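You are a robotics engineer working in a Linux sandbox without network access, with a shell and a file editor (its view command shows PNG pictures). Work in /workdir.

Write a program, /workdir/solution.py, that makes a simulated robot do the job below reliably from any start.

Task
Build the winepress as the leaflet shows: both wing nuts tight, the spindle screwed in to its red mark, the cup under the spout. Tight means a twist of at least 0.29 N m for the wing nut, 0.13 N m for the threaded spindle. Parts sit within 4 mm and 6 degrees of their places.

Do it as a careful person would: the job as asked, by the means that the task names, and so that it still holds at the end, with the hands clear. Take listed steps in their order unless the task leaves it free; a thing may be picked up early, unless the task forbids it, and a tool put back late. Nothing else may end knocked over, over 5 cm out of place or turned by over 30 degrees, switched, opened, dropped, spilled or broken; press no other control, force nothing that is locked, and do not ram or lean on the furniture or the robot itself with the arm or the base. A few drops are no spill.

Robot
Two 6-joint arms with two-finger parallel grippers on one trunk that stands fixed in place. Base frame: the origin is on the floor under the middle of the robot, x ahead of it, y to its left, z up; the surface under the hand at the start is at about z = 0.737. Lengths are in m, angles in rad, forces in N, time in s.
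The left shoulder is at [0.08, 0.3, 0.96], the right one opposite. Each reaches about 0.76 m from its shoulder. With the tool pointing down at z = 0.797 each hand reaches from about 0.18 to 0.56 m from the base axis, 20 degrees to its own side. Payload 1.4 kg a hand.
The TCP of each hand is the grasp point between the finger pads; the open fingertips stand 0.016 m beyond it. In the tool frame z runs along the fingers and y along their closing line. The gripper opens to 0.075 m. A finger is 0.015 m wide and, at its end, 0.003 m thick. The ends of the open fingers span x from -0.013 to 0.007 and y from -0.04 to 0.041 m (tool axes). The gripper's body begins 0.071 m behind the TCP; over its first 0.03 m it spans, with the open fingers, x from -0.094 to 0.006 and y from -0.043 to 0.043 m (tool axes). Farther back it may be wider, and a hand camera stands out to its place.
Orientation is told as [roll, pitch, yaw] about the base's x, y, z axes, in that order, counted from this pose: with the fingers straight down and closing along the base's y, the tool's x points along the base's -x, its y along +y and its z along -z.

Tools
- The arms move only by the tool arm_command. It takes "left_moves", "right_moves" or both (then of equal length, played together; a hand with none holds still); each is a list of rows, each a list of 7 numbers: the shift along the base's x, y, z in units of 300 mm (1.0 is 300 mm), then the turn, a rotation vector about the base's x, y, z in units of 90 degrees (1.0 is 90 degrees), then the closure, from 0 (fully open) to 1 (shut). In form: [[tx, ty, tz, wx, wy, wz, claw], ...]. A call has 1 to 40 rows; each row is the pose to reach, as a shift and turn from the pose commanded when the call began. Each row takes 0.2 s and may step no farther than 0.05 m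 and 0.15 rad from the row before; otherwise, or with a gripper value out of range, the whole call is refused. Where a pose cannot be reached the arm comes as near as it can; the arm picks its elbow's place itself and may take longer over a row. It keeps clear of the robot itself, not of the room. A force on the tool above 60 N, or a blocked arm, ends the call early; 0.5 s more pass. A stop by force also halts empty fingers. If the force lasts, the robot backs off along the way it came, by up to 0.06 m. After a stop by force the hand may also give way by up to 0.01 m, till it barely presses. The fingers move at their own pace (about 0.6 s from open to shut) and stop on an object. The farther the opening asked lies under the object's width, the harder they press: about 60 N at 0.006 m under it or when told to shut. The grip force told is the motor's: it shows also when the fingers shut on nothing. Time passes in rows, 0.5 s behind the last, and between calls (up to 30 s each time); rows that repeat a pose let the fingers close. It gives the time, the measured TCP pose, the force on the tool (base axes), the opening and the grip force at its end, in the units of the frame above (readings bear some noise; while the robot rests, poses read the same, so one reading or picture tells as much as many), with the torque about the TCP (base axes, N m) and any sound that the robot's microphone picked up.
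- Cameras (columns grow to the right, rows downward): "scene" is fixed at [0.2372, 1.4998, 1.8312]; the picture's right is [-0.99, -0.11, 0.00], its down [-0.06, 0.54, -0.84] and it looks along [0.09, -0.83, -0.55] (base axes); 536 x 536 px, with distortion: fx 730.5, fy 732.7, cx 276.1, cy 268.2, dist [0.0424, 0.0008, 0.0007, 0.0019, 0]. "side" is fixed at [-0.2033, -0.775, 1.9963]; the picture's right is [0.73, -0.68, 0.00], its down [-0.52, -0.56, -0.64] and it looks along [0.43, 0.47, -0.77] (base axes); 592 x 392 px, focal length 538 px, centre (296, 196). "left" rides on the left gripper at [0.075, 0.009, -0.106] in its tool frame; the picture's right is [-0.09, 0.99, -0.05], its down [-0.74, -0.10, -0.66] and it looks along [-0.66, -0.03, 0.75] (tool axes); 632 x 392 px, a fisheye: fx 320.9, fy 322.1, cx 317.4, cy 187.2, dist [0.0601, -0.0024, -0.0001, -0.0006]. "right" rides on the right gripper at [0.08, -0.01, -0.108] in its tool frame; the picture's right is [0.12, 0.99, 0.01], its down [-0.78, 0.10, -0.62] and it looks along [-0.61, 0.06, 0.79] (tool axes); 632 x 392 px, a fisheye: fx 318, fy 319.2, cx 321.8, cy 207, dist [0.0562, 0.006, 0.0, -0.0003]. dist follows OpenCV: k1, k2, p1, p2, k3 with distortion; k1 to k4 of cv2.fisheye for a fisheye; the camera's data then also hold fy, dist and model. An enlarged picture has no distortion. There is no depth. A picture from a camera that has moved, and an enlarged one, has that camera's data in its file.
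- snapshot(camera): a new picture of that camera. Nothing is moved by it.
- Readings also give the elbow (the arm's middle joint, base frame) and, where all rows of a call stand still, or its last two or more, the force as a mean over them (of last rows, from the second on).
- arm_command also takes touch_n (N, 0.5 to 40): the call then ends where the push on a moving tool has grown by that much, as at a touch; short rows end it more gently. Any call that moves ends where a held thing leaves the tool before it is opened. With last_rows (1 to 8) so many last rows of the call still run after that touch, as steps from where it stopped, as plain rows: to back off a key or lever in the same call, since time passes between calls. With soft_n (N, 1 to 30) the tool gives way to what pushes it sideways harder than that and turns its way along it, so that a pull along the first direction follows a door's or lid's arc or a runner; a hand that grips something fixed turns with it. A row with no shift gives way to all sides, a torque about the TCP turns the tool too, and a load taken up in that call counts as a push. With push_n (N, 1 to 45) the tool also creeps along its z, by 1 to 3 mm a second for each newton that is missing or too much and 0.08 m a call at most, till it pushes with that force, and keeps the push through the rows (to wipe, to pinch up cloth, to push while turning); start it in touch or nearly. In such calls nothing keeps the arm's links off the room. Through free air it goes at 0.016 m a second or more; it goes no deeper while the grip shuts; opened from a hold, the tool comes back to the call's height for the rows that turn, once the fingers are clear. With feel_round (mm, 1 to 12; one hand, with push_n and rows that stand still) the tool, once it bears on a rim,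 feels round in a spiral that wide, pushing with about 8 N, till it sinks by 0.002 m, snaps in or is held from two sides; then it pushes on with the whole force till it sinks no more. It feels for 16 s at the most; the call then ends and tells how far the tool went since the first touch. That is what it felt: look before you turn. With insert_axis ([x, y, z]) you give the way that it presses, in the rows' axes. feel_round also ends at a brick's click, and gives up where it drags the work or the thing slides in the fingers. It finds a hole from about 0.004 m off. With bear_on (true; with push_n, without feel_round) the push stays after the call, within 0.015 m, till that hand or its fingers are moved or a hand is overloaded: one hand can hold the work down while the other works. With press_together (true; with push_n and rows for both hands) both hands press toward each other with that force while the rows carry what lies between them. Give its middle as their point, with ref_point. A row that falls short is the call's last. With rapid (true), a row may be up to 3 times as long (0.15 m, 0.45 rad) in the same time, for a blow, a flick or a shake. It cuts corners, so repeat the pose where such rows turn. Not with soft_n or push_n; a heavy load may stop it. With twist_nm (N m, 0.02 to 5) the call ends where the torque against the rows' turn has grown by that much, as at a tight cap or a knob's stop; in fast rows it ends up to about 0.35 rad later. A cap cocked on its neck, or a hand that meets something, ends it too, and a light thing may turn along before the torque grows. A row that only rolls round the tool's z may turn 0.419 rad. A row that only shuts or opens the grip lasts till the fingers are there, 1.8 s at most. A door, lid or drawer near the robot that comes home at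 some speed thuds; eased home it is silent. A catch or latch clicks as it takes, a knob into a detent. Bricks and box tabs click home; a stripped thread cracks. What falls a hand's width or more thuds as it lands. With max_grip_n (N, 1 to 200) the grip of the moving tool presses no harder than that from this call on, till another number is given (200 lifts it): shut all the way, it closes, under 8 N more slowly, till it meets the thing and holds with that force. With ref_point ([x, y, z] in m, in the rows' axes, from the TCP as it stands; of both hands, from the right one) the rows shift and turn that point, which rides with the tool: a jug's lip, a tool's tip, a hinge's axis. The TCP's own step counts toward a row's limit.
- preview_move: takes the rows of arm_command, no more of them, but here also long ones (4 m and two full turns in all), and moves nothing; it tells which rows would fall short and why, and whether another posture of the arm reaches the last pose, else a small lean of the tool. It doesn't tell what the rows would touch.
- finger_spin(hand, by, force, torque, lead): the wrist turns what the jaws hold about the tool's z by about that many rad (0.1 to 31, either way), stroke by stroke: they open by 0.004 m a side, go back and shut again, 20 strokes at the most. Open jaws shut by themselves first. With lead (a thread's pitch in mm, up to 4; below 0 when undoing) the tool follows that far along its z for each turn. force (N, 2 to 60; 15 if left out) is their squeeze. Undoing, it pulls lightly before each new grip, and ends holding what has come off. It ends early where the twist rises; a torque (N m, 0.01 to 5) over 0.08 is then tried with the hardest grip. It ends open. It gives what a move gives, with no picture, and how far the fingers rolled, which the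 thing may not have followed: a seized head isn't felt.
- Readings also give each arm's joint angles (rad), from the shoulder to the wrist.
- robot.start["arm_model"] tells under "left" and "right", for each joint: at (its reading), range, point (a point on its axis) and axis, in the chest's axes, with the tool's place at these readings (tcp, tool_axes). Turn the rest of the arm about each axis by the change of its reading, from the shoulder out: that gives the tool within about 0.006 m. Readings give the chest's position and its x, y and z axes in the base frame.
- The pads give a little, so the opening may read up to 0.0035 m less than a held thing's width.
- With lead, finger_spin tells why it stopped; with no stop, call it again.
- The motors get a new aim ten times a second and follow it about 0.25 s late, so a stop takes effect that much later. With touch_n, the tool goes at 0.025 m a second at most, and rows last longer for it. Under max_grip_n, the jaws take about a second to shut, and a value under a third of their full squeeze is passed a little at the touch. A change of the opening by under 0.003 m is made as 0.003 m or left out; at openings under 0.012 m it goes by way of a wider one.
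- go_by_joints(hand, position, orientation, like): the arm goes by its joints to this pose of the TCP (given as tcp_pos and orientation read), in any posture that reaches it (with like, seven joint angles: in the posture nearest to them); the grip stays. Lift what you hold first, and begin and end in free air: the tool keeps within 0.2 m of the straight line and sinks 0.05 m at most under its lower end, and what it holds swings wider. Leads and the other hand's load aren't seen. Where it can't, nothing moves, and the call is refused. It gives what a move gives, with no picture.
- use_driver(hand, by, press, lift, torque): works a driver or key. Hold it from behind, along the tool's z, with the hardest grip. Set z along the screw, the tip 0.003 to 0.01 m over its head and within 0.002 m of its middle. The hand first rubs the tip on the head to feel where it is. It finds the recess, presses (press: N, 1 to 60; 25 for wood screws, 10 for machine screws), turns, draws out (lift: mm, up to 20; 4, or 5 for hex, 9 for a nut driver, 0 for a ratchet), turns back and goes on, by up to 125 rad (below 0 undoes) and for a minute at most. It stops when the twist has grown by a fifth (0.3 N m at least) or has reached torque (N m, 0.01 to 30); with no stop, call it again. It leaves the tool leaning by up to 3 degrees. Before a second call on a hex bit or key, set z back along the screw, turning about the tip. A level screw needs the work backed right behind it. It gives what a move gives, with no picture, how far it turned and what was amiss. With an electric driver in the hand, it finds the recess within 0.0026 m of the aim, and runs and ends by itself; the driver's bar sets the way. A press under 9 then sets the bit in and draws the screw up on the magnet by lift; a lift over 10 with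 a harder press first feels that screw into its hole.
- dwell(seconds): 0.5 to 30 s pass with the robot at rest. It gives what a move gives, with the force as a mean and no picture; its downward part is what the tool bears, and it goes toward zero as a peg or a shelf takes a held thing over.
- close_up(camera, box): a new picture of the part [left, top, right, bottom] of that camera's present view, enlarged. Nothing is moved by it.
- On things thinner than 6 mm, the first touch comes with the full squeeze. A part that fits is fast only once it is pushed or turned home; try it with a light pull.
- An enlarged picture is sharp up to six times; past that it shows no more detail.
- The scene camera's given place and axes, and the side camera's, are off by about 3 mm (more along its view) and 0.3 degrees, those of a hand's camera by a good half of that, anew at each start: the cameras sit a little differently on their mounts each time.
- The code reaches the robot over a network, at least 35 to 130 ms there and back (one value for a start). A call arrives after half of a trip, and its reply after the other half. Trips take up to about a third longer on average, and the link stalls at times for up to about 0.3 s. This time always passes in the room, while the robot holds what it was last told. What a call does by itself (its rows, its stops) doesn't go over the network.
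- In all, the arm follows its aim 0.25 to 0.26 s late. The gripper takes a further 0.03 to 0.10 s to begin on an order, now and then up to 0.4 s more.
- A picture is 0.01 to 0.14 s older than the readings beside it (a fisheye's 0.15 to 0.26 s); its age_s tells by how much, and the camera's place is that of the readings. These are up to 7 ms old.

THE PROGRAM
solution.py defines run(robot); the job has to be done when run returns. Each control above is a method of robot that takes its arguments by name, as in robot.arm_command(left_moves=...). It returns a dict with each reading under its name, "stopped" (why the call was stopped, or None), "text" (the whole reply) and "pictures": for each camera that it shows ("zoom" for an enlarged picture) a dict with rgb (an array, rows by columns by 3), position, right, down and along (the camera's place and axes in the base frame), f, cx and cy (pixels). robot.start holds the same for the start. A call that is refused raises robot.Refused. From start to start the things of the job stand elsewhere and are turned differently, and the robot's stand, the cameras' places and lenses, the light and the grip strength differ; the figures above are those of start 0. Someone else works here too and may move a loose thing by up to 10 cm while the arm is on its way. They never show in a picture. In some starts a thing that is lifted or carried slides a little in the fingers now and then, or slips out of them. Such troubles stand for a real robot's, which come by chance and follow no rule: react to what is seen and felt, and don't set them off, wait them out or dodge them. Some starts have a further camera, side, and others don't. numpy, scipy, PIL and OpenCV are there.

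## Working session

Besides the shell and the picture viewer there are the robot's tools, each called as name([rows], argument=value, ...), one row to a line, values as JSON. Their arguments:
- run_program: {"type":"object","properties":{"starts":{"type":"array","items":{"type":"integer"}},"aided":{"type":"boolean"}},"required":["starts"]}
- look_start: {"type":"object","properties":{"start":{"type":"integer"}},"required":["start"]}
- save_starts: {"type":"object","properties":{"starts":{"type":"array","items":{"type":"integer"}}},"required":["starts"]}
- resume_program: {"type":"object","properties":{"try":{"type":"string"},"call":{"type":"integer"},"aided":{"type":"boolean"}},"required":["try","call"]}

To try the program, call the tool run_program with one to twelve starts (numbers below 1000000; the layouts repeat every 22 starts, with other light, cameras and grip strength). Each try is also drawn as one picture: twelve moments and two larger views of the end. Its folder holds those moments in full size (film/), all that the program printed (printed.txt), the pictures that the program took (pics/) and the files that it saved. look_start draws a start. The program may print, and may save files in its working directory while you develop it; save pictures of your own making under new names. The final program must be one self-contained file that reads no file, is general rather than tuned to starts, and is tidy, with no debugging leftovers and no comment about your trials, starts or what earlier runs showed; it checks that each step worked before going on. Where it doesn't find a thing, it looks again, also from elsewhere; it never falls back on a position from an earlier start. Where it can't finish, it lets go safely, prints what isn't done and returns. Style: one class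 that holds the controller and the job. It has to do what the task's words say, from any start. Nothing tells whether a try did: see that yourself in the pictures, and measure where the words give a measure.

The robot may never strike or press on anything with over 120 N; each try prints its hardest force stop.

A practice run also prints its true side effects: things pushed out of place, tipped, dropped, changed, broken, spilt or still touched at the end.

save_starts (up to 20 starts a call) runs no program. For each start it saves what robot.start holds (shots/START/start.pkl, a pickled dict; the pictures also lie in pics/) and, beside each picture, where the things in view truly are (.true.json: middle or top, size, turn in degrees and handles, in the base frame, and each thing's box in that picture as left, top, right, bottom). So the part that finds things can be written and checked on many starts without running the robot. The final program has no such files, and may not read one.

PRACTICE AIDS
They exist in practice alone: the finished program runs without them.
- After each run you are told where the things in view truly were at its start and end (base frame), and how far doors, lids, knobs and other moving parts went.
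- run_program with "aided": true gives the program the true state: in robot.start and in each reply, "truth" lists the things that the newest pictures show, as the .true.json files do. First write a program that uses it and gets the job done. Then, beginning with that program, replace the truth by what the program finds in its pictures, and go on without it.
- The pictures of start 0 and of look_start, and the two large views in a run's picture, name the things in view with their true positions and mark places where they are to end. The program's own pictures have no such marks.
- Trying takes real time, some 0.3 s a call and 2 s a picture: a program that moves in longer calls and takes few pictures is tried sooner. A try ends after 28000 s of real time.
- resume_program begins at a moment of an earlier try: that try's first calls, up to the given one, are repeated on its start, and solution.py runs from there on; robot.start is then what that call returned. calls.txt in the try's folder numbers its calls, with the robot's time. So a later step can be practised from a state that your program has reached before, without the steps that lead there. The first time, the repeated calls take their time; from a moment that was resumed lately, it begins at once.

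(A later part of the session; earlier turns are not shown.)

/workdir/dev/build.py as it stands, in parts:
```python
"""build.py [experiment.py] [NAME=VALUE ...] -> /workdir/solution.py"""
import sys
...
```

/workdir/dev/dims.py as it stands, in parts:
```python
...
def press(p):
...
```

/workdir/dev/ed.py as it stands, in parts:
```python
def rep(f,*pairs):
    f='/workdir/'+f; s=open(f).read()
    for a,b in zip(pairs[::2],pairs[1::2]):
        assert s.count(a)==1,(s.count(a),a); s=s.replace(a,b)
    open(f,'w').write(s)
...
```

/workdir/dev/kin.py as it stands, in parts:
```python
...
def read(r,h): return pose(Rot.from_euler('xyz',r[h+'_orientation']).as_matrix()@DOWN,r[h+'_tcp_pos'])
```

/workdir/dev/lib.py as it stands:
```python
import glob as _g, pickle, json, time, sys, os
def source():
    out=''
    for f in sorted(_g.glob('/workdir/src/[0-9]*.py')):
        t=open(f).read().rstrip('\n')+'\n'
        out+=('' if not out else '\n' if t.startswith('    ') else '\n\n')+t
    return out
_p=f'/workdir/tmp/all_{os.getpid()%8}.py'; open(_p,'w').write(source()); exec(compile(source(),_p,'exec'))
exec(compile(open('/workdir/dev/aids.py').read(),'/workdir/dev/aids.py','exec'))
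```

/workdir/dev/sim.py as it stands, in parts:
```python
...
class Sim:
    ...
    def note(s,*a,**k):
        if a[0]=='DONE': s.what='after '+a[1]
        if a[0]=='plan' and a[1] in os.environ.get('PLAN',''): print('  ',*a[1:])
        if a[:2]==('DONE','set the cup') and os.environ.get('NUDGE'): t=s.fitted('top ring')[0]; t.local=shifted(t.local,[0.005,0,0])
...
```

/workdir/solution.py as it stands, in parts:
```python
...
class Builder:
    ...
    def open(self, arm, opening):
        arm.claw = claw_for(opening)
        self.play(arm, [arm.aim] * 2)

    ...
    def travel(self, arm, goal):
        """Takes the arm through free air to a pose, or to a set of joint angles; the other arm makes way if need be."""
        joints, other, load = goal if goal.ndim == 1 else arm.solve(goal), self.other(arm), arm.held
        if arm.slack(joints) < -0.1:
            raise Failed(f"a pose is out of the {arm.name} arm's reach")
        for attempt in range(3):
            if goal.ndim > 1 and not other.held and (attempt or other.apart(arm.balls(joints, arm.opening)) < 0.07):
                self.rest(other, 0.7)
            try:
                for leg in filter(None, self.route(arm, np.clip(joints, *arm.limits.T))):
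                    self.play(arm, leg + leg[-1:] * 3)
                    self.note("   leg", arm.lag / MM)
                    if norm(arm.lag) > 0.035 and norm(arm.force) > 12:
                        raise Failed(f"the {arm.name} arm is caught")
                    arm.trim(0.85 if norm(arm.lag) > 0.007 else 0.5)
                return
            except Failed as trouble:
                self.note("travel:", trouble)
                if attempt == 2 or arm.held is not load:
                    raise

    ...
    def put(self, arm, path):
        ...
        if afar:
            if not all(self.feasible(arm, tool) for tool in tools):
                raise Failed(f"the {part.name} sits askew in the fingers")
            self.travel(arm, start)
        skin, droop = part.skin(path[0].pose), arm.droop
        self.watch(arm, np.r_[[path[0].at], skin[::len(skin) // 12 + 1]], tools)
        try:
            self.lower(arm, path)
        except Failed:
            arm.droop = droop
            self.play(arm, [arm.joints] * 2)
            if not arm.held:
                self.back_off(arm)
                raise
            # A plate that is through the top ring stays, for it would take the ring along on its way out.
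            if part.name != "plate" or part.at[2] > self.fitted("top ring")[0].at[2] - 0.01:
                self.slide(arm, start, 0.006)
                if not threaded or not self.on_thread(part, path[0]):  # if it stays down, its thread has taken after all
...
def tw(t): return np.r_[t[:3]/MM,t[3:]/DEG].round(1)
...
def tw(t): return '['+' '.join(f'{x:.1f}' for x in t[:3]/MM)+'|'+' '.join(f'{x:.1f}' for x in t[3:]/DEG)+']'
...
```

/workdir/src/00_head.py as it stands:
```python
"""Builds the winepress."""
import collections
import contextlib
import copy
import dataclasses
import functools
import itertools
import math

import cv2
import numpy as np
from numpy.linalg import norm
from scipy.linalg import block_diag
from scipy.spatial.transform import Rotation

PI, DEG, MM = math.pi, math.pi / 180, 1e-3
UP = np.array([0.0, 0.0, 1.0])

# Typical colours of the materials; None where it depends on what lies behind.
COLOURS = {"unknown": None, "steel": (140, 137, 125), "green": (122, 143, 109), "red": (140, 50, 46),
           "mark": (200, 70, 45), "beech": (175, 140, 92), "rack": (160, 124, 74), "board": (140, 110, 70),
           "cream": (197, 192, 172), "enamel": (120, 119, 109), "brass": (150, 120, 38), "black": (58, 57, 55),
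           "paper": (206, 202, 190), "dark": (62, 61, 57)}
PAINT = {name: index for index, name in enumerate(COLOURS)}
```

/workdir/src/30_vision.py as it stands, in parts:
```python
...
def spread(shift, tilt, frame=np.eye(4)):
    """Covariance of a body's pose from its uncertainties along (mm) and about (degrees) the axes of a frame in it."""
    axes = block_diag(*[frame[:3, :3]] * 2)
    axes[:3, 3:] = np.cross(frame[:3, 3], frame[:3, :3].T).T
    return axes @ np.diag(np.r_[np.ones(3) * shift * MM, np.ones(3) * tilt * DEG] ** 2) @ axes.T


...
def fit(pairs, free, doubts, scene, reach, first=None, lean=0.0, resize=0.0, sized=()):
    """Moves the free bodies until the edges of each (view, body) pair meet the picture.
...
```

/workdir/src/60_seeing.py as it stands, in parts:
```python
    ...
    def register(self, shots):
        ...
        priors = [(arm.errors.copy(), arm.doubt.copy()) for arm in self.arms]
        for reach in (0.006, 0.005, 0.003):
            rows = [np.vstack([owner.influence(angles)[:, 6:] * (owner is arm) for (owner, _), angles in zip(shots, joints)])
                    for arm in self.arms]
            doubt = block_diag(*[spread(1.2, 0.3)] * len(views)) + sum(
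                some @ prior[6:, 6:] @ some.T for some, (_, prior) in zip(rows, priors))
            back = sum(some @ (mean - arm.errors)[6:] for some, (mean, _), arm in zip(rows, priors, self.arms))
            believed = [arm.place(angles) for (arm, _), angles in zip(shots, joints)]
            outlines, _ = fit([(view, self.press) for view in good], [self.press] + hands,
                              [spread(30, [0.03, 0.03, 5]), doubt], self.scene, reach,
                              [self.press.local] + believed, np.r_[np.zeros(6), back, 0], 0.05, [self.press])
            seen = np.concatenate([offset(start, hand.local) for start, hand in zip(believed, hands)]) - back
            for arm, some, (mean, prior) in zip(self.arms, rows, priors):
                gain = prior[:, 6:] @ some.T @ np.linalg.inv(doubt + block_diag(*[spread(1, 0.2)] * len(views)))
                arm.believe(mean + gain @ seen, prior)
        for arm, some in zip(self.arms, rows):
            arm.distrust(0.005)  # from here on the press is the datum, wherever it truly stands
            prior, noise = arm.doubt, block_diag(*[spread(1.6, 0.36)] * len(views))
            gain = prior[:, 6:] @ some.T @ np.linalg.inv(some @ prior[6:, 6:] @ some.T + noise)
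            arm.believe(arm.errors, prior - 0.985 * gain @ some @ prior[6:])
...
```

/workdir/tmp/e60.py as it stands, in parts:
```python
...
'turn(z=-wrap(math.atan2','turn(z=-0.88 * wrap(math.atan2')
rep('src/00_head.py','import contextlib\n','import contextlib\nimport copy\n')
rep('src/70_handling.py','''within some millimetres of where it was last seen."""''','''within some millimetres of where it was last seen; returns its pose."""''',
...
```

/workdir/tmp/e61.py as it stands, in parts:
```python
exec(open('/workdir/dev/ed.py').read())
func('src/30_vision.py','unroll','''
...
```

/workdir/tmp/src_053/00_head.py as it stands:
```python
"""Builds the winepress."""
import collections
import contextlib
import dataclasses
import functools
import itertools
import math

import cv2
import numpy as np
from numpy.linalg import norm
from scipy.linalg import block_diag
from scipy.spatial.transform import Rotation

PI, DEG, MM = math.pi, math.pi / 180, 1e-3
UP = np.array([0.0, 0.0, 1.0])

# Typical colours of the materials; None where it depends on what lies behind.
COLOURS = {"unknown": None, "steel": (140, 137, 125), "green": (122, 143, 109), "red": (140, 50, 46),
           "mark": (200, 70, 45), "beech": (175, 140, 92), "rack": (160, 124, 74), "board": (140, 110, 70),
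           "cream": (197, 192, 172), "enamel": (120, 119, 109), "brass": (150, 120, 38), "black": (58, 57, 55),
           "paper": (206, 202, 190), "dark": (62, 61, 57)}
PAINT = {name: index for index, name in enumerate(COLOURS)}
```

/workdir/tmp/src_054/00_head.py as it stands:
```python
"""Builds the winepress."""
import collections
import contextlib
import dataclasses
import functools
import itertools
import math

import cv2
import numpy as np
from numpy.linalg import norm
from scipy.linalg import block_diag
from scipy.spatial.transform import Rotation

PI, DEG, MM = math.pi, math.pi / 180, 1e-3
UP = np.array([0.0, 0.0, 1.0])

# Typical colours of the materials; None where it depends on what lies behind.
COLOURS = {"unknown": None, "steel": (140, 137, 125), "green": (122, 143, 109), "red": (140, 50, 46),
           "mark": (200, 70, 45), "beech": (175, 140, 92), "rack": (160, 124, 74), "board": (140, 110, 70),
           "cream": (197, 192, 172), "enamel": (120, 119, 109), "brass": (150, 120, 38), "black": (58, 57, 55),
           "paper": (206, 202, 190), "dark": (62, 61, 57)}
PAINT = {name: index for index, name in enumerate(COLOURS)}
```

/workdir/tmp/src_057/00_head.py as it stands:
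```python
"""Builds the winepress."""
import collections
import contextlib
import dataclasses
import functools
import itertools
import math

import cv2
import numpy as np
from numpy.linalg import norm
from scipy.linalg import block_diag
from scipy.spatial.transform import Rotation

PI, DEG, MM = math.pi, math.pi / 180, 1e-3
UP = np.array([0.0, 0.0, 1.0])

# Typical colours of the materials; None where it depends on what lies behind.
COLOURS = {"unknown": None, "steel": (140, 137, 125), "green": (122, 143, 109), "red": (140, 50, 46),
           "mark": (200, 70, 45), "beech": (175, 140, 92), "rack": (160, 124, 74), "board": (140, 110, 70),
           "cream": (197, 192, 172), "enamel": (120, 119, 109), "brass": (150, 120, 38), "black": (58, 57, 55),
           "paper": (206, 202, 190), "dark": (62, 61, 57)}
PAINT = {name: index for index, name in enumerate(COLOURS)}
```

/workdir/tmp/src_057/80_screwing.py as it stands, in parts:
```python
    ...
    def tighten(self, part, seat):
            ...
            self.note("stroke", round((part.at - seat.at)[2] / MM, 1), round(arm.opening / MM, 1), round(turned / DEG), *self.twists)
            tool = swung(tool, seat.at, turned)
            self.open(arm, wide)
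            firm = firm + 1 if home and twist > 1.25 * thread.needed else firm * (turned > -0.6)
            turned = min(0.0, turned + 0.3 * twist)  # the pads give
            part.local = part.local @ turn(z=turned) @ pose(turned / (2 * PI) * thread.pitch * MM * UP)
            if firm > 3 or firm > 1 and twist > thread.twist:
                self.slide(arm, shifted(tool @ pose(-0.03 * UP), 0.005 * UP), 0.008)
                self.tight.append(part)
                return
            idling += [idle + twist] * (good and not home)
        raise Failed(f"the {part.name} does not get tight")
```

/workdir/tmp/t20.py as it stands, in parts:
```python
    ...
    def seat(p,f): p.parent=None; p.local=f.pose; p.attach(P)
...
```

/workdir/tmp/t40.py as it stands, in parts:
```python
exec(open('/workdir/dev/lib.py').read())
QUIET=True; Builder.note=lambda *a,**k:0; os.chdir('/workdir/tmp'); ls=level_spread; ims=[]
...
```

```bash
cd /workdir; cat > tmp/e62.py <<'E'
exec(open('/workdir/dev/ed.py').read())
rep('src/00_head.py','''"""Builds the winepress."""
''','''"""Builds the winepress: foot ring, ten staves, top ring, plate, beam, two wing nuts, spindle and cup.

The parts are known by their shapes. They are found, and followed on their way, by fitting those shapes to the pictures of
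the hands' cameras; the same fits tell where the hands truly are. Each part is lined up by sight from both hands, lowered,
and checked in its seat. Nuts and spindle are screwed home stroke by stroke until their twist is felt. After a setback the
hands withdraw, the table is looked over anew and the step is tried again.
"""
''')
E
python3 tmp/e62.py; cat > dev/final.py <<'E'
"""-> tidy /workdir/solution.py"""
import sys,re,ast,builtins
exec(open('/workdir/dev/lib.py').read().split('_p=')[0])
L=[l for l in source().split('\n') if not l.strip().startswith('self.note(') and not l.endswith('# dev')]
text='\n'.join(L).replace('except Failed as trouble:\n                if attempt == 2','except Failed:\n                if attempt == 2')
assert 'note(' not in text and 'tw(' not in text
tree=ast.parse(text)
# crude lint: names that are never bound, and bound names that are never used
bound={n.id for n in ast.walk(tree) if isinstance(n,ast.Name) and isinstance(n.ctx,ast.Store)}|{n.name for n in ast.walk(tree) if isinstance(n,(ast.FunctionDef,ast.ClassDef,ast.ExceptHandler))}|{n.arg for n in ast.walk(tree) if isinstance(n,ast.arg)}|{(a.asname or a.name) for n in ast.walk(tree) if isinstance(n,(ast.Import,ast.ImportFrom)) for a in n.names}
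used={n.id for n in ast.walk(tree) if isinstance(n,ast.Name) and isinstance(n.ctx,ast.Load)}; attrs={n.attr for n in ast.walk(tree) if isinstance(n,ast.Attribute) and isinstance(n.ctx,ast.Load)}
print('unbound',used-bound-set(dir(builtins)),'unused',bound-used-attrs)
for f in ast.walk(tree):
    if isinstance(f,ast.FunctionDef):
        st={n.id for n in ast.walk(f) if isinstance(n,ast.Name) and isinstance(n.ctx,ast.Store)}|{n.arg for n in ast.walk(f) if isinstance(n,ast.arg)}; ld={n.id for n in ast.walk(f) if isinstance(n,ast.Name) and isinstance(n.ctx,ast.Load)}
        if st-ld-{'_','self'}: print(f.name,st-ld-{'_','self'})
print('attrs never read',{n.attr for n in ast.walk(tree) if isinstance(n,ast.Attribute) and isinstance(n.ctx,ast.Store)}-attrs)
open('/workdir/solution.py','w').write(text); print(len(L),'lines, longest',max(map(len,L)))
E
python3 dev/final.py; grep -n -B1 -A1 "self.note(" src/*.py | grep -c "" ; grep -n "self.note(" src/*.py | cut -c1-90; python3 -c "import solution"; cat src/40_arm.py | sed -n 105,224p
```

```text
unbound set() unused {None, '__init__', 'run', '_', '__lt__', '__len__'}
register {'outlines'}
attrs never read set()
2567 lines, longest 143
67
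src/50_motion.py:190:                    self.note("   leg", arm.lag / MM)
src/50_motion.py:196:                self.note("travel:", trouble)
src/60_seeing.py:41:            self.note("no press at", guess[:3, 3], len(good))
src/60_seeing.py:66:        self.note("press", len(good), self.press.at.round(3).tolist(),
src/60_seeing.py:118:            self.note(name, round(best, 2), round(max([s for s, at in
src/60_seeing.py:202:        self.note(round(100 * matched(outlines)), end=" ")
src/70_handling.py:159:        self.note("jaws", round((arm.opening - openings[0]) / MM)) 
src/70_handling.py:179:        self.note("closed", round(arm.opening / MM, 1), round(grip.
src/70_handling.py:194:        self.note("in hand", tw(offset(np.eye(4), part.local @ tool
src/70_handling.py:317:            self.note("plan", name, *["stand"] * bool(stands), *[f"
src/75_placing.py:47:            self.note("line up", tw(error))
src/75_placing.py:68:            self.note("seek", tw(offset(gate.pose, part.pose)), arm.f
src/75_placing.py:93:        self.note("seat", tw(error)) if norm(error[:3]) < 0.03 else N
src/80_screwing.py:19:            self.note("thread", round(end / DEG), round((part.at[2] 
src/80_screwing.py:95:        self.note("sweep", arm.name, tilt, round(low / DEG), round(h
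src/80_screwing.py:112:            self.note("stroke", round((part.at - seat.at)[2] / MM, 
src/90_job.py:126:                self.note("DONE", what)
        """Where the hand truly is at these joint angles."""
        return shifted(self.forward(joints + self.joint_errors(joints)), self.shift) @ self.bracket

    def solve(self, true_pose):
        """The joint angles at which the hand truly is at this pose."""
        joints = self.inverse(shifted(true_pose @ inv(self.bracket), -self.shift))
        return joints - self.joint_errors(joints - self.errors[6:12])

    def commands(self, route):
        """The poses to command, a row each, so that the soft and sticky joints follow a route of joint angles."""
        poses = [self.command]
        for joints in route:
            self.lead, self.aim = np.clip(self.lead + 5 * (joints - self.aim), -self.FRICTION, self.FRICTION), joints
            poses += line(poses[-1], self.forward(np.clip(joints + self.lead - self.droop, *self.limits.T)), 0.048)
        return poses[1:]

    def anchor(self):
        """Works out anew, from where the arm stands and its usual droop, which pose is commanded."""
        self.aim, self.droop = self.joints, np.array([0, -0.005, 0.018, -0.018, 0, 0])
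        self.command = self.forward(self.aim + self.lead - self.droop)

    def trim(self, share):
        """Puts a share of the way that the joints are off their aim down to their droop."""
        miss = np.clip(share * (self.joints - self.aim), *(self.DROOPS - self.droop))
        self.droop, self.aim = self.droop + miss, self.aim + miss

    @property
    def grips(self):
        """Whether something keeps the jaws from closing as far as they are told."""
        return self.opening > (1 - self.claw) * FULL_OPENING + 0.003

    @property
    def lag(self):
        """From where the hand is to where it is meant to be."""
        return (self.forward(self.aim) - self.read)[:3, 3]

    def motions(self, joints):
        """How each joint shifts and turns the hand, in the hand's axes."""
        points, wrist, tool = self.links(joints)
        axes = np.array([UP, wrist[:, 1], wrist[:, 1], wrist[:, 1], wrist[:, 0], tool[:3, 2]])
        arms = tool[:3, 3] - np.array([self.base, *points, points[3]])
        return np.r_[tool[:3, :3].T @ np.cross(axes, arms).T, tool[:3, :3].T @ axes.T]

    def influence(self, joints):
        """How each of the errors shifts and turns the hand, in the hand's axes."""
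        truly = joints + self.joint_errors(joints)
        motions, shifts = self.motions(truly), np.r_[self.forward(truly)[:3, :3].T, np.zeros((3, 3))]
        return np.c_[motions, motions - shifts @ self.home_motion, motions[:, 1:4] * self.levers(joints), shifts, np.eye(6)]

    def hand_doubt(self):
        influence = self.influence(self.joints)
        return influence @ self.doubt @ influence.T

    def believe(self, errors, doubt):
        self.errors, self.doubt = errors, (doubt + doubt.T) / 2
        self.shift = errors[15:18] + (self.home - self.forward(self.HOME + errors[6:12]))[:3, 3]
        self.bracket = nudged(np.eye(4), errors[18:])
        self.hand.local = self.place(self.joints)

    def loosen(self, kept):
        """Forgets all but a part of what is known about the backlash."""
        keep = np.r_[np.ones(6) * kept, np.ones(18)]
        fresh = np.diag((1 - keep ** 2) * np.r_[self.PLAY, np.zeros(18)] ** 2)
        self.believe(self.errors * keep, self.doubt * np.outer(keep, keep) + fresh)

    def distrust(self, shift):
        """Allows that the whole arm may be off by about this much more."""
        self.doubt = self.doubt + np.diag(np.r_[np.zeros(15), [shift ** 2] * 3, np.zeros(6)])

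    def update(self, reply):
        """Takes in the readings of a reply."""
        self.opening, self.squeeze, self.force, self.torque = [
            np.array(reply[self.name + key])[()] for key in ("_width", "_grasp_force", "_wrist_force", "_ft_torque")]
        self.hand.shape = gripper_shape(max(0, round(self.opening / MM)))
        self.stand_at(self.reading(reply))

    def stand_at(self, read):
        before, self.read, self.joints = self.joints, read, self.inverse(read)
        self.loosen(0.97 * np.exp(-np.abs(self.joints - before) / 0.25))

    def learn(self, seen_pose, noise=0.0, left=0.0):
        """Takes in the hand's pose as seen: either a measurement and its noise, or an estimate and the doubt left."""
        doubt = self.hand_doubt() + noise
        gain = self.doubt @ self.influence(self.joints).T @ np.linalg.inv(doubt)
        self.believe(self.errors + gain @ offset(self.place(self.joints), seen_pose),
                     self.doubt - gain @ (doubt - left) @ gain.T)

    def stance(self, point, azimuth, dip, far):
        """The hand's pose in which the camera sees a point, clear of the fingers, in this direction and at this distance."""
        squint = math.atan2(-self.mount[0, 2], self.mount[2, 2]) - 20 * DEG
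        turned = tool_pose((0, 0, 0), azimuth, PI / 2 - dip - squint)
        eye = point - far * tool_pose((0, 0, 0), azimuth, PI / 2 - dip)[:3, 2]
        return shifted(turned, eye - carry(turned, self.mount[:3, 3]))

    def paced(self, corners):
        """Joint angles along straight lines through the corners, a row apart, starting and ending gently."""
        fine = np.vstack([np.linspace(first, last, 7) for first, last in zip(corners, corners[1:])])
        tools = [self.forward(joints) for joints in fine]
        steps = np.array([offset(first, last) for first, last in zip(tools, tools[1:])])
        rows = np.r_[0, np.cumsum(np.maximum(norm(steps[:, :3], axis=1) / 0.036, norm(steps[:, 3:], axis=1) / 0.125))]
        marks = np.r_[0, np.cumsum([0.5] + [1] * int(rows[-1]) + [0.5])]
        return list(np.array([np.interp(marks / marks[-1] * rows[-1], rows, column) for column in fine.T]).T)

    def balls(self, joints, opening, load=None):
        """Balls (x, y, z, radius) that fill the arm, the gripper, its camera and its load."""
        (shoulder, elbow, pitch, centre), wrist, tool = self.links(joints + self.joint_errors(joints))
        stalk = np.linspace([-0.012, 0, -0.12], self.mount[:3, 3] - 0.011 * self.mount[:3, 2], 9)
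        hand = np.r_[gripper_balls(round(opening / MM)), np.c_[stalk, [0.007] * 8 + [0.017]]]
        if load is not None:
            hand = np.r_[hand, np.c_[load, np.zeros(len(load))]]
        links = np.r_[np.linspace(elbow, pitch, 6), [0.25 * shoulder + 0.75 * elbow],
                      [centre - 0.06 * wrist[:, 0], (pitch + centre) / 2 - 0.04 * wrist[:, 0]]]
        middles = np.r_[carry(tool @ self.bracket, hand[:, :3]), links] + self.shift
        return np.c_[middles, np.r_[hand[:, 3], [0.055, 0.055] + [0.042] * 7]]

    def apart(self, balls, joints=None):
        """How near each set of balls comes to this arm."""
        own = self.balls(self.joints if joints is None else joints, self.opening)
        return np.min([norm(balls[..., :3] - ball[:3], axis=-1) - balls[..., 3] - ball[3]
                       for ball in np.r_[own[:2], own[own[:, 3] > 0.01]]], (0, -1))
```

```bash
cd /workdir; cat > tmp/e63.py <<'E'
exec(open('/workdir/dev/ed.py').read())
rep('src/60_seeing.py','''            outlines, _ = fit([(view, self.press) for view in good], [self.press] + hands,
                              [spread(30, [0.03, 0.03, 5]), doubt], self.scene, reach,
                              [self.press.local] + believed, np.r_[np.zeros(6), back, 0], 0.05, [self.press])
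''','''            fit([(view, self.press) for view in good], [self.press] + hands, [spread(30, [0.03, 0.03, 5]), doubt],
                self.scene, reach, [self.press.local] + believed, np.r_[np.zeros(6), back, 0], 0.05, [self.press])
''')
rep('src/80_screwing.py','''                self.tight.append(part)
''','''                self.tight.append(part)
                print(f"The {part.name} is screwed home, with a twist of {twist:.2f} N m.")
''')
E
python3 tmp/e63.py; python3 dev/final.py; cp -r src tmp/src_058; rm -rf runs/057_*/pics; du -sh runs
```

```text
unbound set() unused {None, '_', '__len__', 'run', '__lt__', '__init__'}
attrs never read set()
2567 lines, longest 143
3.5G	runs
```

run_program(starts=[168,113,117,75,79,81,83,85])

```text
start 168: the program ran to its end; ended at 3720 s after 2376 calls; force stops 0; side effects: none; picture: runs/058_start168/film.png
truly, at the start (base frame, m): slotted foot ring middle [0.743, -0.318, 0.749], turned -99.0 degrees; beech stave middle [0.409, 0.316, 0.783], turned -179.0 degrees; beech stave middle [0.41, 0.272, 0.783], turned -179.0 degrees; beech stave middle [0.411, 0.228, 0.783], turned -179.0 degrees; beech stave middle [0.412, 0.185, 0.783], turned 3.0 degrees; beech stave middle [0.413, 0.141, 0.783], turned -179.0 degrees; beech stave middle [0.467, 0.318, 0.783], turned -179.0 degrees; beech stave middle [0.468, 0.274, 0.783], turned -179.0 degrees; beech stave middle [0.469, 0.23, 0.783], turned -179.0 degrees; beech stave middle [0.47, 0.186, 0.783], turned -179.0 degrees; beech stave middle [0.471, 0.142, 0.783], turned -179.0 degrees; grooved top ring middle [0.66, 0.094, 0.748], turned 96.0 degrees; pressing plate middle [0.632, 0.297, 0.769], turned 87.0 degrees; cross beam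 middle [0.383, -0.402, 0.752], turned -11.0 degrees; juice cup middle [0.429, -0.349, 0.761], turned 64.0 degrees; wing nut middle [0.295, -0.25, 0.747], turned -134.0 degrees
truly, at the end (base frame, m): slotted foot ring middle [0.542, -0.12, 0.809], turned -97.0 degrees; beech stave middle [0.487, -0.114, 0.841], turned 84.0 degrees; beech stave middle [0.502, -0.083, 0.841], turned -132.0 degrees; beech stave middle [0.59, -0.094, 0.841], turned 119.0 degrees; beech stave middle [0.553, -0.174, 0.841], turned 11.0 degrees; beech stave middle [0.596, -0.127, 0.841], turned 83.0 degrees; beech stave middle [0.531, -0.067, 0.841], turned -169.0 degrees; beech stave middle [0.519, -0.17, 0.841], turned 155.0 degrees; beech stave middle [0.494, -0.148, 0.841], turned 120.0 degrees; beech stave middle [0.565, -0.071, 0.841], turned 155.0 degrees; beech stave middle [0.582, -0.157, 0.841], turned -133.0 degrees; grooved top ring middle [0.541, -0.121, 0.876], turned 84.0 degrees; pressing plate middle [0.542, -0.12, 0.83], turned 79.0 degrees; cross beam middle [0.542, -0.12, 0.934], turned 83.0 degrees; juice cup middle [0.422, -0.106, 0.772], turned 33.0 degrees; wing nut middle [0.552, -0.031, 0.947], turned -76.0 degrees
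Trying to set the plate: the plate slipped out of the fingers.
Trying to tighten the left wing nut: the wing nut slipped out of the fingers.
The wing nut is screwed home, with a twist of 0.58 N m.
Trying to tighten the right wing nut: the wing nut slipped out of the fingers.
Trying to tighten the right wing nut: the wing nut slipped out of the fingers.
Trying to tighten the right wing nut: the wing nut slipped out of the fingers.
Trying to tighten the right wing nut: the wing nut slipped out of the fingers.
Trying to tighten the right wing nut: the wing nut slipped out of the fingers.
The wing nut is screwed home, with a twist of 0.49 N m.
The spindle is screwed home, with a twist of 0.25 N m.

start 113: the program ran to its end; ended at 3082 s after 2177 calls; force stops 0; side effects: none; picture: runs/058_start113/film.png
truly, at the start (base frame, m): slotted foot ring middle [0.616, 0.14, 0.752], turned 35.0 degrees; beech stave middle [0.42, 0.254, 0.787], turned 175.0 degrees; beech stave middle [0.417, 0.209, 0.787], turned 175.0 degrees; beech stave middle [0.413, 0.163, 0.787], turned 175.0 degrees; beech stave middle [0.409, 0.117, 0.787], turned 175.0 degrees; beech stave middle [0.406, 0.072, 0.787], turned 175.0 degrees; beech stave middle [0.481, 0.249, 0.787], turned 175.0 degrees; beech stave middle [0.477, 0.204, 0.787], turned 175.0 degrees; beech stave middle [0.474, 0.158, 0.787], turned 175.0 degrees; beech stave middle [0.47, 0.113, 0.787], turned 175.0 degrees; beech stave middle [0.466, 0.067, 0.787], turned 175.0 degrees; grooved top ring middle [0.755, -0.305, 0.751], turned 64.0 degrees; pressing plate middle [0.546, 0.353, 0.774], turned 78.0 degrees; cross beam middle [0.508, -0.377, 0.755], turned 94.0 degrees; juice cup middle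 [0.582, -0.275, 0.765], turned -69.0 degrees; wing nut middle [0.38, -0.553, 0.75], turned -117.0 degrees
truly, at the end (base frame, m): slotted foot ring middle [0.607, -0.104, 0.815], turned 90.0 degrees; beech stave middle [0.562, -0.071, 0.848], turned 54.0 degrees; beech stave middle [0.561, -0.137, 0.848], turned 126.0 degrees; beech stave middle [0.664, -0.105, 0.848], turned 90.0 degrees; beech stave middle [0.654, -0.138, 0.848], turned 54.0 degrees; beech stave middle [0.625, -0.158, 0.848], turned -163.0 degrees; beech stave middle [0.59, -0.05, 0.848], turned -162.0 degrees; beech stave middle [0.59, -0.159, 0.848], turned 163.0 degrees; beech stave middle [0.654, -0.071, 0.848], turned 126.0 degrees; beech stave middle [0.625, -0.05, 0.848], turned 162.0 degrees; beech stave middle [0.551, -0.105, 0.848], turned -90.0 degrees; grooved top ring middle [0.607, -0.104, 0.884], turned 59.0 degrees; pressing plate middle [0.607, -0.106, 0.837], turned 31.0 degrees; cross beam middle [0.608, -0.103, 0.945], turned 90.0 degrees; juice cup middle [0.483, -0.105, 0.777], turned -134.0 degrees; wing nut middle [0.607, -0.198, 0.959], turned 107.0 degrees
Trying to set stave 4: the stave sits askew in the fingers.
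Trying to tighten the left wing nut: the wing nut is not properly between the fingers.
The wing nut is screwed home, with a twist of 0.53 N m.
The wing nut is screwed home, with a twist of 0.60 N m.
The spindle is screwed home, with a twist of 0.27 N m.
Trying to set the cup: the cup does not sit in its place.

start 117: the program ran to its end; ended at 2681 s after 1990 calls; force stops 0; side effects: none; picture: runs/058_start117/film.png
truly, at the start (base frame, m): slotted foot ring middle [0.698, -0.131, 0.752], turned 116.0 degrees; beech stave middle [0.378, 0.499, 0.786], turned -171.0 degrees; beech stave middle [0.385, 0.454, 0.786], turned -171.0 degrees; beech stave middle [0.392, 0.41, 0.786], turned -171.0 degrees; beech stave middle [0.399, 0.365, 0.786], turned -171.0 degrees; beech stave middle [0.407, 0.321, 0.786], turned -171.0 degrees; beech stave middle [0.437, 0.508, 0.786], turned -171.0 degrees; beech stave middle [0.445, 0.464, 0.786], turned -171.0 degrees; beech stave middle [0.452, 0.419, 0.786], turned -171.0 degrees; beech stave middle [0.459, 0.375, 0.786], turned -171.0 degrees; beech stave middle [0.466, 0.33, 0.786], turned -171.0 degrees; grooved top ring middle [0.65, 0.408, 0.751], turned 103.0 degrees; pressing plate middle [0.417, 0.664, 0.773], turned -32.0 degrees; cross beam middle [0.486, -0.137, 0.755], turned 80.0 degrees; juice cup middle [0.369, 0.053, 0.764], turned -137.0 degrees; wing nut middle [0.399, -0.241, 0.75], turned -24.0 degrees
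truly, at the end (base frame, m): slotted foot ring middle [0.55, 0.122, 0.814], turned 95.0 degrees; beech stave middle [0.598, 0.093, 0.846], turned 59.0 degrees; beech stave middle [0.494, 0.117, 0.846], turned 95.0 degrees; beech stave middle [0.502, 0.151, 0.846], turned -122.0 degrees; beech stave middle [0.508, 0.085, 0.846], turned 130.0 degrees; beech stave middle [0.529, 0.173, 0.846], turned -158.0 degrees; beech stave middle [0.606, 0.127, 0.846], turned 95.0 degrees; beech stave middle [0.572, 0.07, 0.846], turned -156.0 degrees; beech stave middle [0.563, 0.176, 0.846], turned 167.0 degrees; beech stave middle [0.537, 0.067, 0.846], turned 166.0 degrees; beech stave middle [0.592, 0.159, 0.846], turned 131.0 degrees; grooved top ring middle [0.549, 0.122, 0.882], turned 69.0 degrees; pressing plate middle [0.549, 0.121, 0.835], turned -111.0 degrees; cross beam middle [0.55, 0.121, 0.942], turned 95.0 degrees; juice cup middle [0.427, 0.112, 0.776], turned -108.0 degrees; wing nut middle [0.557, 0.03, 0.955], turned -132.0 degrees
Trying to set the plate: the plate has been moved.
The wing nut is screwed home, with a twist of 0.55 N m.
The wing nut is screwed home, with a twist of 0.53 N m.
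The spindle is screwed home, with a twist of 0.26 N m.

start 75: the program ran to its end; ended at 2493 s after 1769 calls; force stops 0; side effects: none; picture: runs/058_start75/film.png
truly, at the start (base frame, m): slotted foot ring middle [0.784, -0.178, 0.744], turned -37.0 degrees; beech stave middle [0.338, 0.362, 0.78], turned -165.0 degrees; beech stave middle [0.351, 0.317, 0.78], turned -165.0 degrees; beech stave middle [0.363, 0.272, 0.78], turned -165.0 degrees; beech stave middle [0.376, 0.226, 0.78], turned -165.0 degrees; beech stave middle [0.388, 0.181, 0.78], turned -165.0 degrees; beech stave middle [0.399, 0.379, 0.78], turned -165.0 degrees; beech stave middle [0.411, 0.334, 0.78], turned -165.0 degrees; beech stave middle [0.424, 0.288, 0.78], turned -165.0 degrees; beech stave middle [0.436, 0.243, 0.78], turned -165.0 degrees; beech stave middle [0.449, 0.197, 0.78], turned -165.0 degrees; grooved top ring middle [0.592, 0.224, 0.743], turned -37.0 degrees; pressing plate middle [0.557, 0.5, 0.766], turned -169.0 degrees; cross beam middle [0.497, -0.299, 0.747], turned -91.0 degrees; juice cup middle [0.349, 0.04, 0.756], turned -99.0 degrees; wing nut middle [0.381, -0.105, 0.742], turned 37.0 degrees
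truly, at the end (base frame, m): slotted foot ring middle [0.566, 0.006, 0.809], turned -84.0 degrees; beech stave middle [0.508, 0.0, 0.843], turned 96.0 degrees; beech stave middle [0.516, 0.035, 0.843], turned -120.0 degrees; beech stave middle [0.522, -0.033, 0.843], turned 132.0 degrees; beech stave middle [0.61, 0.045, 0.843], turned 132.0 degrees; beech stave middle [0.625, 0.012, 0.843], turned 96.0 degrees; beech stave middle [0.543, 0.06, 0.843], turned -157.0 degrees; beech stave middle [0.554, -0.051, 0.843], turned 168.0 degrees; beech stave middle [0.617, -0.024, 0.843], turned -120.0 degrees; beech stave middle [0.579, 0.063, 0.843], turned 168.0 degrees; beech stave middle [0.59, -0.048, 0.843], turned -155.0 degrees; grooved top ring middle [0.565, 0.006, 0.88], turned -40.0 degrees; pressing plate middle [0.566, 0.006, 0.831], turned 137.0 degrees; cross beam middle [0.566, 0.007, 0.943], turned -84.0 degrees; juice cup middle [0.438, -0.006, 0.769], turned -133.0 degrees; wing nut middle [0.575, -0.089, 0.956], turned 157.0 degrees
The wing nut is screwed home, with a twist of 0.59 N m.
The wing nut is screwed home, with a twist of 0.58 N m.
The spindle is screwed home, with a twist of 0.26 N m.

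start 79: the program ran to its end; ended at 2717 s after 1875 calls; force stops 0; side effects: none; picture: runs/058_start79/film.png
truly, at the start (base frame, m): slotted foot ring middle [0.658, -0.249, 0.75], turned 41.0 degrees; beech stave middle [0.344, 0.292, 0.783], turned -180.0 degrees; beech stave middle [0.344, 0.248, 0.783], turned -180.0 degrees; beech stave middle [0.344, 0.204, 0.783], turned -180.0 degrees; beech stave middle [0.345, 0.161, 0.783], turned -180.0 degrees; beech stave middle [0.345, 0.117, 0.783], turned -180.0 degrees; beech stave middle [0.402, 0.292, 0.783], turned -180.0 degrees; beech stave middle [0.402, 0.248, 0.783], turned -180.0 degrees; beech stave middle [0.403, 0.205, 0.783], turned -180.0 degrees; beech stave middle [0.403, 0.161, 0.783], turned -3.0 degrees; beech stave middle [0.403, 0.117, 0.783], turned -180.0 degrees; grooved top ring middle [0.592, 0.184, 0.749], turned -30.0 degrees; pressing plate middle [0.546, 0.364, 0.77], turned 73.0 degrees; cross beam middle [0.459, -0.326, 0.753], turned -115.0 degrees; juice cup middle [0.3, -0.005, 0.762], turned -94.0 degrees; wing nut middle [0.313, -0.23, 0.748], turned -15.0 degrees
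truly, at the end (base frame, m): slotted foot ring middle [0.509, -0.043, 0.81], turned 87.0 degrees; beech stave middle [0.464, -0.073, 0.841], turned 124.0 degrees; beech stave middle [0.455, -0.041, 0.841], turned 87.0 degrees; beech stave middle [0.554, -0.014, 0.841], turned 123.0 degrees; beech stave middle [0.467, -0.009, 0.841], turned -129.0 degrees; beech stave middle [0.563, -0.046, 0.841], turned 87.0 degrees; beech stave middle [0.529, 0.007, 0.841], turned 159.0 degrees; beech stave middle [0.495, 0.009, 0.841], turned -165.0 degrees; beech stave middle [0.49, -0.094, 0.841], turned 160.0 degrees; beech stave middle [0.524, -0.095, 0.841], turned 15.0 degrees; beech stave middle [0.551, -0.077, 0.841], turned -129.0 degrees; grooved top ring middle [0.509, -0.043, 0.876], turned -71.0 degrees; pressing plate middle [0.509, -0.043, 0.83], turned 29.0 degrees; cross beam middle [0.51, -0.042, 0.934], turned -93.0 degrees; juice cup middle [0.391, -0.038, 0.773], turned -170.0 degrees; wing nut middle [0.513, 0.046, 0.947], turned -173.0 degrees
Trying to set the beam: the beam slipped out of the fingers.
The wing nut is screwed home, with a twist of 0.51 N m.
The wing nut is screwed home, with a twist of 0.69 N m.
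The spindle is screwed home, with a twist of 0.26 N m.

start 81: the program ran to its end; ended at 2749 s after 1632 calls; force stops 0; side effects: none; picture: runs/058_start81/film.png
truly, at the start (base frame, m): slotted foot ring middle [0.577, -0.518, 0.752], turned -175.0 degrees; beech stave middle [0.464, 0.234, 0.789], turned 166.0 degrees; beech stave middle [0.453, 0.188, 0.789], turned 166.0 degrees; beech stave middle [0.441, 0.142, 0.789], turned 166.0 degrees; beech stave middle [0.43, 0.096, 0.789], turned 166.0 degrees; beech stave middle [0.419, 0.05, 0.789], turned 166.0 degrees; beech stave middle [0.525, 0.219, 0.789], turned 166.0 degrees; beech stave middle [0.514, 0.173, 0.789], turned 166.0 degrees; beech stave middle [0.503, 0.127, 0.789], turned 166.0 degrees; beech stave middle [0.491, 0.081, 0.789], turned 166.0 degrees; beech stave middle [0.48, 0.035, 0.789], turned 166.0 degrees; grooved top ring middle [0.641, 0.045, 0.751], turned 169.0 degrees; pressing plate middle [0.616, 0.175, 0.775], turned -23.0 degrees; cross beam middle [0.718, -0.381, 0.756], turned 2.0 degrees; juice cup middle [0.428, -0.417, 0.765], turned 39.0 degrees; wing nut middle [0.576, -0.346, 0.75], turned 29.0 degrees
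truly, at the end (base frame, m): slotted foot ring middle [0.602, -0.182, 0.818], turned -97.0 degrees; beech stave middle [0.543, -0.175, 0.852], turned 83.0 degrees; beech stave middle [0.591, -0.124, 0.852], turned 11.0 degrees; beech stave middle [0.66, -0.189, 0.852], turned 84.0 degrees; beech stave middle [0.645, -0.222, 0.852], turned 48.0 degrees; beech stave middle [0.613, -0.24, 0.852], turned -169.0 degrees; beech stave middle [0.55, -0.211, 0.852], turned 120.0 degrees; beech stave middle [0.559, -0.141, 0.852], turned 47.0 degrees; beech stave middle [0.653, -0.153, 0.852], turned 120.0 degrees; beech stave middle [0.577, -0.235, 0.852], turned 156.0 degrees; beech stave middle [0.626, -0.128, 0.852], turned 155.0 degrees; grooved top ring middle [0.601, -0.181, 0.889], turned 139.0 degrees; pressing plate middle [0.6, -0.18, 0.84], turned -69.0 degrees; cross beam middle [0.602, -0.18, 0.952], turned 83.0 degrees; juice cup middle [0.428, -0.417, 0.765], turned 39.0 degrees; wing nut middle [0.596, -0.341, 0.75], turned 8.0 degrees
Trying to tighten the left wing nut: the wing nut is not properly between the fingers.
The wing nut is screwed home, with a twist of 0.63 N m.
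Trying to tighten the right wing nut: no way to take the wing nut to its place.
Trying to tighten the right wing nut: no way to take the wing nut to its place.
Trying to tighten the right wing nut: no way to take the wing nut to its place.
Trying to tighten the right wing nut: no way to take the wing nut to its place.
Trying to tighten the right wing nut: no way to take the wing nut to its place.
Trying to tighten the right wing nut: no way to take the wing nut to its place.
Trying to tighten the right wing nut: no way to take the wing nut to its place.
Trying to tighten the right wing nut: no way to take the wing nut to its place.
Trying to tighten the right wing nut: no way to take the wing nut to its place.
Trying to tighten the right wing nut: no way to take the wing nut to its place.
Trying to tighten the right wing nut: no way to take the wing nut to its place.
Trying to tighten the right wing nut: no way to take the wing nut to its place.
Not done: tighten the right wing nut, screw in the spindle, set the cup, keep the top ring centred, look over the finished press.

start 83: the program ran to its end; ended at 2688 s after 1874 calls; force stops 0; side effects: none; picture: runs/058_start83/film.png
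truly, at the start (base frame, m): slotted foot ring middle [0.641, -0.329, 0.747], turned -149.0 degrees; beech stave middle [0.364, 0.352, 0.784], turned 175.0 degrees; beech stave middle [0.36, 0.304, 0.784], turned 175.0 degrees; beech stave middle [0.356, 0.256, 0.784], turned -7.0 degrees; beech stave middle [0.352, 0.207, 0.784], turned 175.0 degrees; beech stave middle [0.348, 0.159, 0.784], turned 175.0 degrees; beech stave middle [0.429, 0.347, 0.784], turned 175.0 degrees; beech stave middle [0.425, 0.299, 0.784], turned 175.0 degrees; beech stave middle [0.421, 0.25, 0.784], turned 175.0 degrees; beech stave middle [0.417, 0.202, 0.784], turned 175.0 degrees; beech stave middle [0.413, 0.153, 0.784], turned 176.0 degrees; grooved top ring middle [0.607, 0.171, 0.746], turned 39.0 degrees; pressing plate middle [0.533, 0.406, 0.77], turned 59.0 degrees; cross beam middle [0.491, -0.358, 0.75], turned -97.0 degrees; juice cup middle [0.725, -0.144, 0.76], turned -112.0 degrees; wing nut middle [0.446, -0.241, 0.744], turned -5.0 degrees
truly, at the end (base frame, m): slotted foot ring middle [0.545, -0.069, 0.814], turned -86.0 degrees; beech stave middle [0.568, -0.125, 0.849], turned 22.0 degrees; beech stave middle [0.485, -0.074, 0.849], turned 94.0 degrees; beech stave middle [0.494, -0.037, 0.849], turned -122.0 degrees; beech stave middle [0.591, -0.03, 0.849], turned 130.0 degrees; beech stave middle [0.606, -0.064, 0.849], turned 94.0 degrees; beech stave middle [0.559, -0.011, 0.849], turned 166.0 degrees; beech stave middle [0.522, -0.013, 0.849], turned -158.0 degrees; beech stave middle [0.499, -0.109, 0.849], turned 131.0 degrees; beech stave middle [0.53, -0.128, 0.849], turned 167.0 degrees; beech stave middle [0.597, -0.101, 0.849], turned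 58.0 degrees; grooved top ring middle [0.544, -0.069, 0.887], turned 49.0 degrees; pressing plate middle [0.545, -0.07, 0.837], turned 1.0 degrees; cross beam middle [0.545, -0.069, 0.952], turned -86.0 degrees; juice cup middle [0.413, -0.078, 0.773], turned -131.0 degrees; wing nut middle [0.552, -0.167, 0.966], turned 36.0 degrees
The wing nut is screwed home, with a twist of 0.59 N m.
The wing nut is screwed home, with a twist of 0.55 N m.
The spindle is screwed home, with a twist of 0.46 N m.

start 85: the program ran to its end; ended at 2424 s after 1759 calls; force stops 0; side effects: none; picture: runs/058_start85/film.png
truly, at the start (base frame, m): slotted foot ring middle [0.673, -0.327, 0.742], turned -17.0 degrees; beech stave middle [0.307, 0.375, 0.775], turned 179.0 degrees; beech stave middle [0.306, 0.332, 0.775], turned 179.0 degrees; beech stave middle [0.305, 0.289, 0.775], turned 179.0 degrees; beech stave middle [0.304, 0.247, 0.775], turned 1.0 degrees; beech stave middle [0.304, 0.204, 0.775], turned 179.0 degrees; beech stave middle [0.364, 0.374, 0.775], turned 2.0 degrees; beech stave middle [0.363, 0.331, 0.775], turned 179.0 degrees; beech stave middle [0.362, 0.289, 0.775], turned 1.0 degrees; beech stave middle [0.361, 0.246, 0.775], turned 179.0 degrees; beech stave middle [0.361, 0.203, 0.775], turned 179.0 degrees; grooved top ring middle [0.59, 0.237, 0.741], turned -28.0 degrees; pressing plate middle [0.503, 0.431, 0.762], turned 112.0 degrees; cross beam middle [0.585, -0.182, 0.745], turned -167.0 degrees; juice cup middle [0.43, -0.348, 0.753], turned -126.0 degrees; wing nut middle [0.497, -0.484, 0.74], turned 150.0 degrees
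truly, at the end (base frame, m): slotted foot ring middle [0.523, -0.021, 0.801], turned 97.0 degrees; beech stave middle [0.545, -0.069, 0.832], turned 24.0 degrees; beech stave middle [0.47, -0.027, 0.832], turned 97.0 degrees; beech stave middle [0.501, 0.027, 0.832], turned 25.0 degrees; beech stave middle [0.476, 0.005, 0.832], turned -119.0 degrees; beech stave middle [0.484, -0.057, 0.832], turned 133.0 degrees; beech stave middle [0.562, 0.015, 0.832], turned -46.0 degrees; beech stave middle [0.533, 0.031, 0.832], turned 168.0 degrees; beech stave middle [0.513, -0.073, 0.832], turned -11.0 degrees; beech stave middle [0.569, -0.047, 0.832], turned 61.0 degrees; beech stave middle [0.576, -0.015, 0.832], turned 97.0 degrees; grooved top ring middle [0.523, -0.021, 0.865], turned -72.0 degrees; pressing plate middle [0.521, -0.021, 0.821], turned 45.0 degrees; cross beam middle [0.522, -0.023, 0.922], turned 96.0 degrees; juice cup middle [0.408, -0.034, 0.765], turned -105.0 degrees; wing nut middle [0.532, -0.108, 0.935], turned 69.0 degrees
The wing nut is screwed home, with a twist of 0.60 N m.
The wing nut is screwed home, with a twist of 0.54 N m.
The spindle is screwed home, with a twist of 0.34 N m.
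```

```bash
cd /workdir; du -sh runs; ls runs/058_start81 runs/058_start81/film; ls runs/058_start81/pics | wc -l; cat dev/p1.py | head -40
```

```text
5.6G	runs
runs/058_start81:
calls.txt
film
film.png
pics
printed.txt
solution.py

runs/058_start81/film:
00_0s.png
01_76s.png
02_162s.png
03_258s.png
04_401s.png
05_623s.png
06_961s.png
07_1183s.png
08_1467s.png
09_1805s.png
10_2474s.png
11_2749s.png
1102
exec(open('/workdir/dev/lib.py').read())
def world(i):
    b=restore(f'/workdir/state/survey{i}.pkl'); s=b.scale
    for rack in b.named('full rack'):
        rack.name='rack'; rack.shape=SHAPES['rack']; b.things+=[Body('stave',SHAPES['stave'],pose(s*np.array(p)),rack,s) for p in RACK_PLACES]
    return b
def main(i):
    b=world(i); P=b.press; t=time.time(); out=[]
    Builder.note=lambda *a,**k:None
    def pick(m):
        g=m.grip; out.append(f"{m.arm.name[0]}{g.tilt}{'^%d'%g.above if g.above else ''}{'~' if g.rough is not None else ''}"+(f":{m.strain:.0f}" if m.strain>3 else '')); m.part.parent=None; m.part.local=m.start; b.cur=m.part
    def lay(arm,f): b.cur.local=f; out[-1]+='>'
    def put(arm,path): b.cur.local=path[-1].pose; b.cur.attach(P)
    def tighten(part,seat):
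        a,tilt,lo,hi=b.sweep(part,seat); out.append(f'({a.name[0]}{tilt},{(hi-lo)/DEG:.0f})'); part.local=seat.local
    b.pick,b.lay_down,b.put,b.tighten,b.look_closer=pick,lay,put,tighten,lambda p:p
    b.inspect=b.survey=b.set_jaws=b.travel=b.slide=b.settle=b.open=lambda *a:None
    b.hand_for=lambda *a: out.append('=') if out[-1]!='=' else None
    b.sight=lambda *a: out.append('drag')
    for what,step in b.steps()[1:]:
        if 'stave' not in what or what.endswith(' 1'): out.append(what.split()[-1][:3].upper() if 'stave' not in what else 'ST')
        try: step()
        except Failed as e:
            out.append('!!'+str(e)[:14])
            if 'cup' not in what: break
    print(i,' '.join(out),f'{time.time()-t:.0f}s',flush=True)
if 'p1' in sys.argv[0]:
    for i in map(int,sys.argv[1:]): main(i)
```

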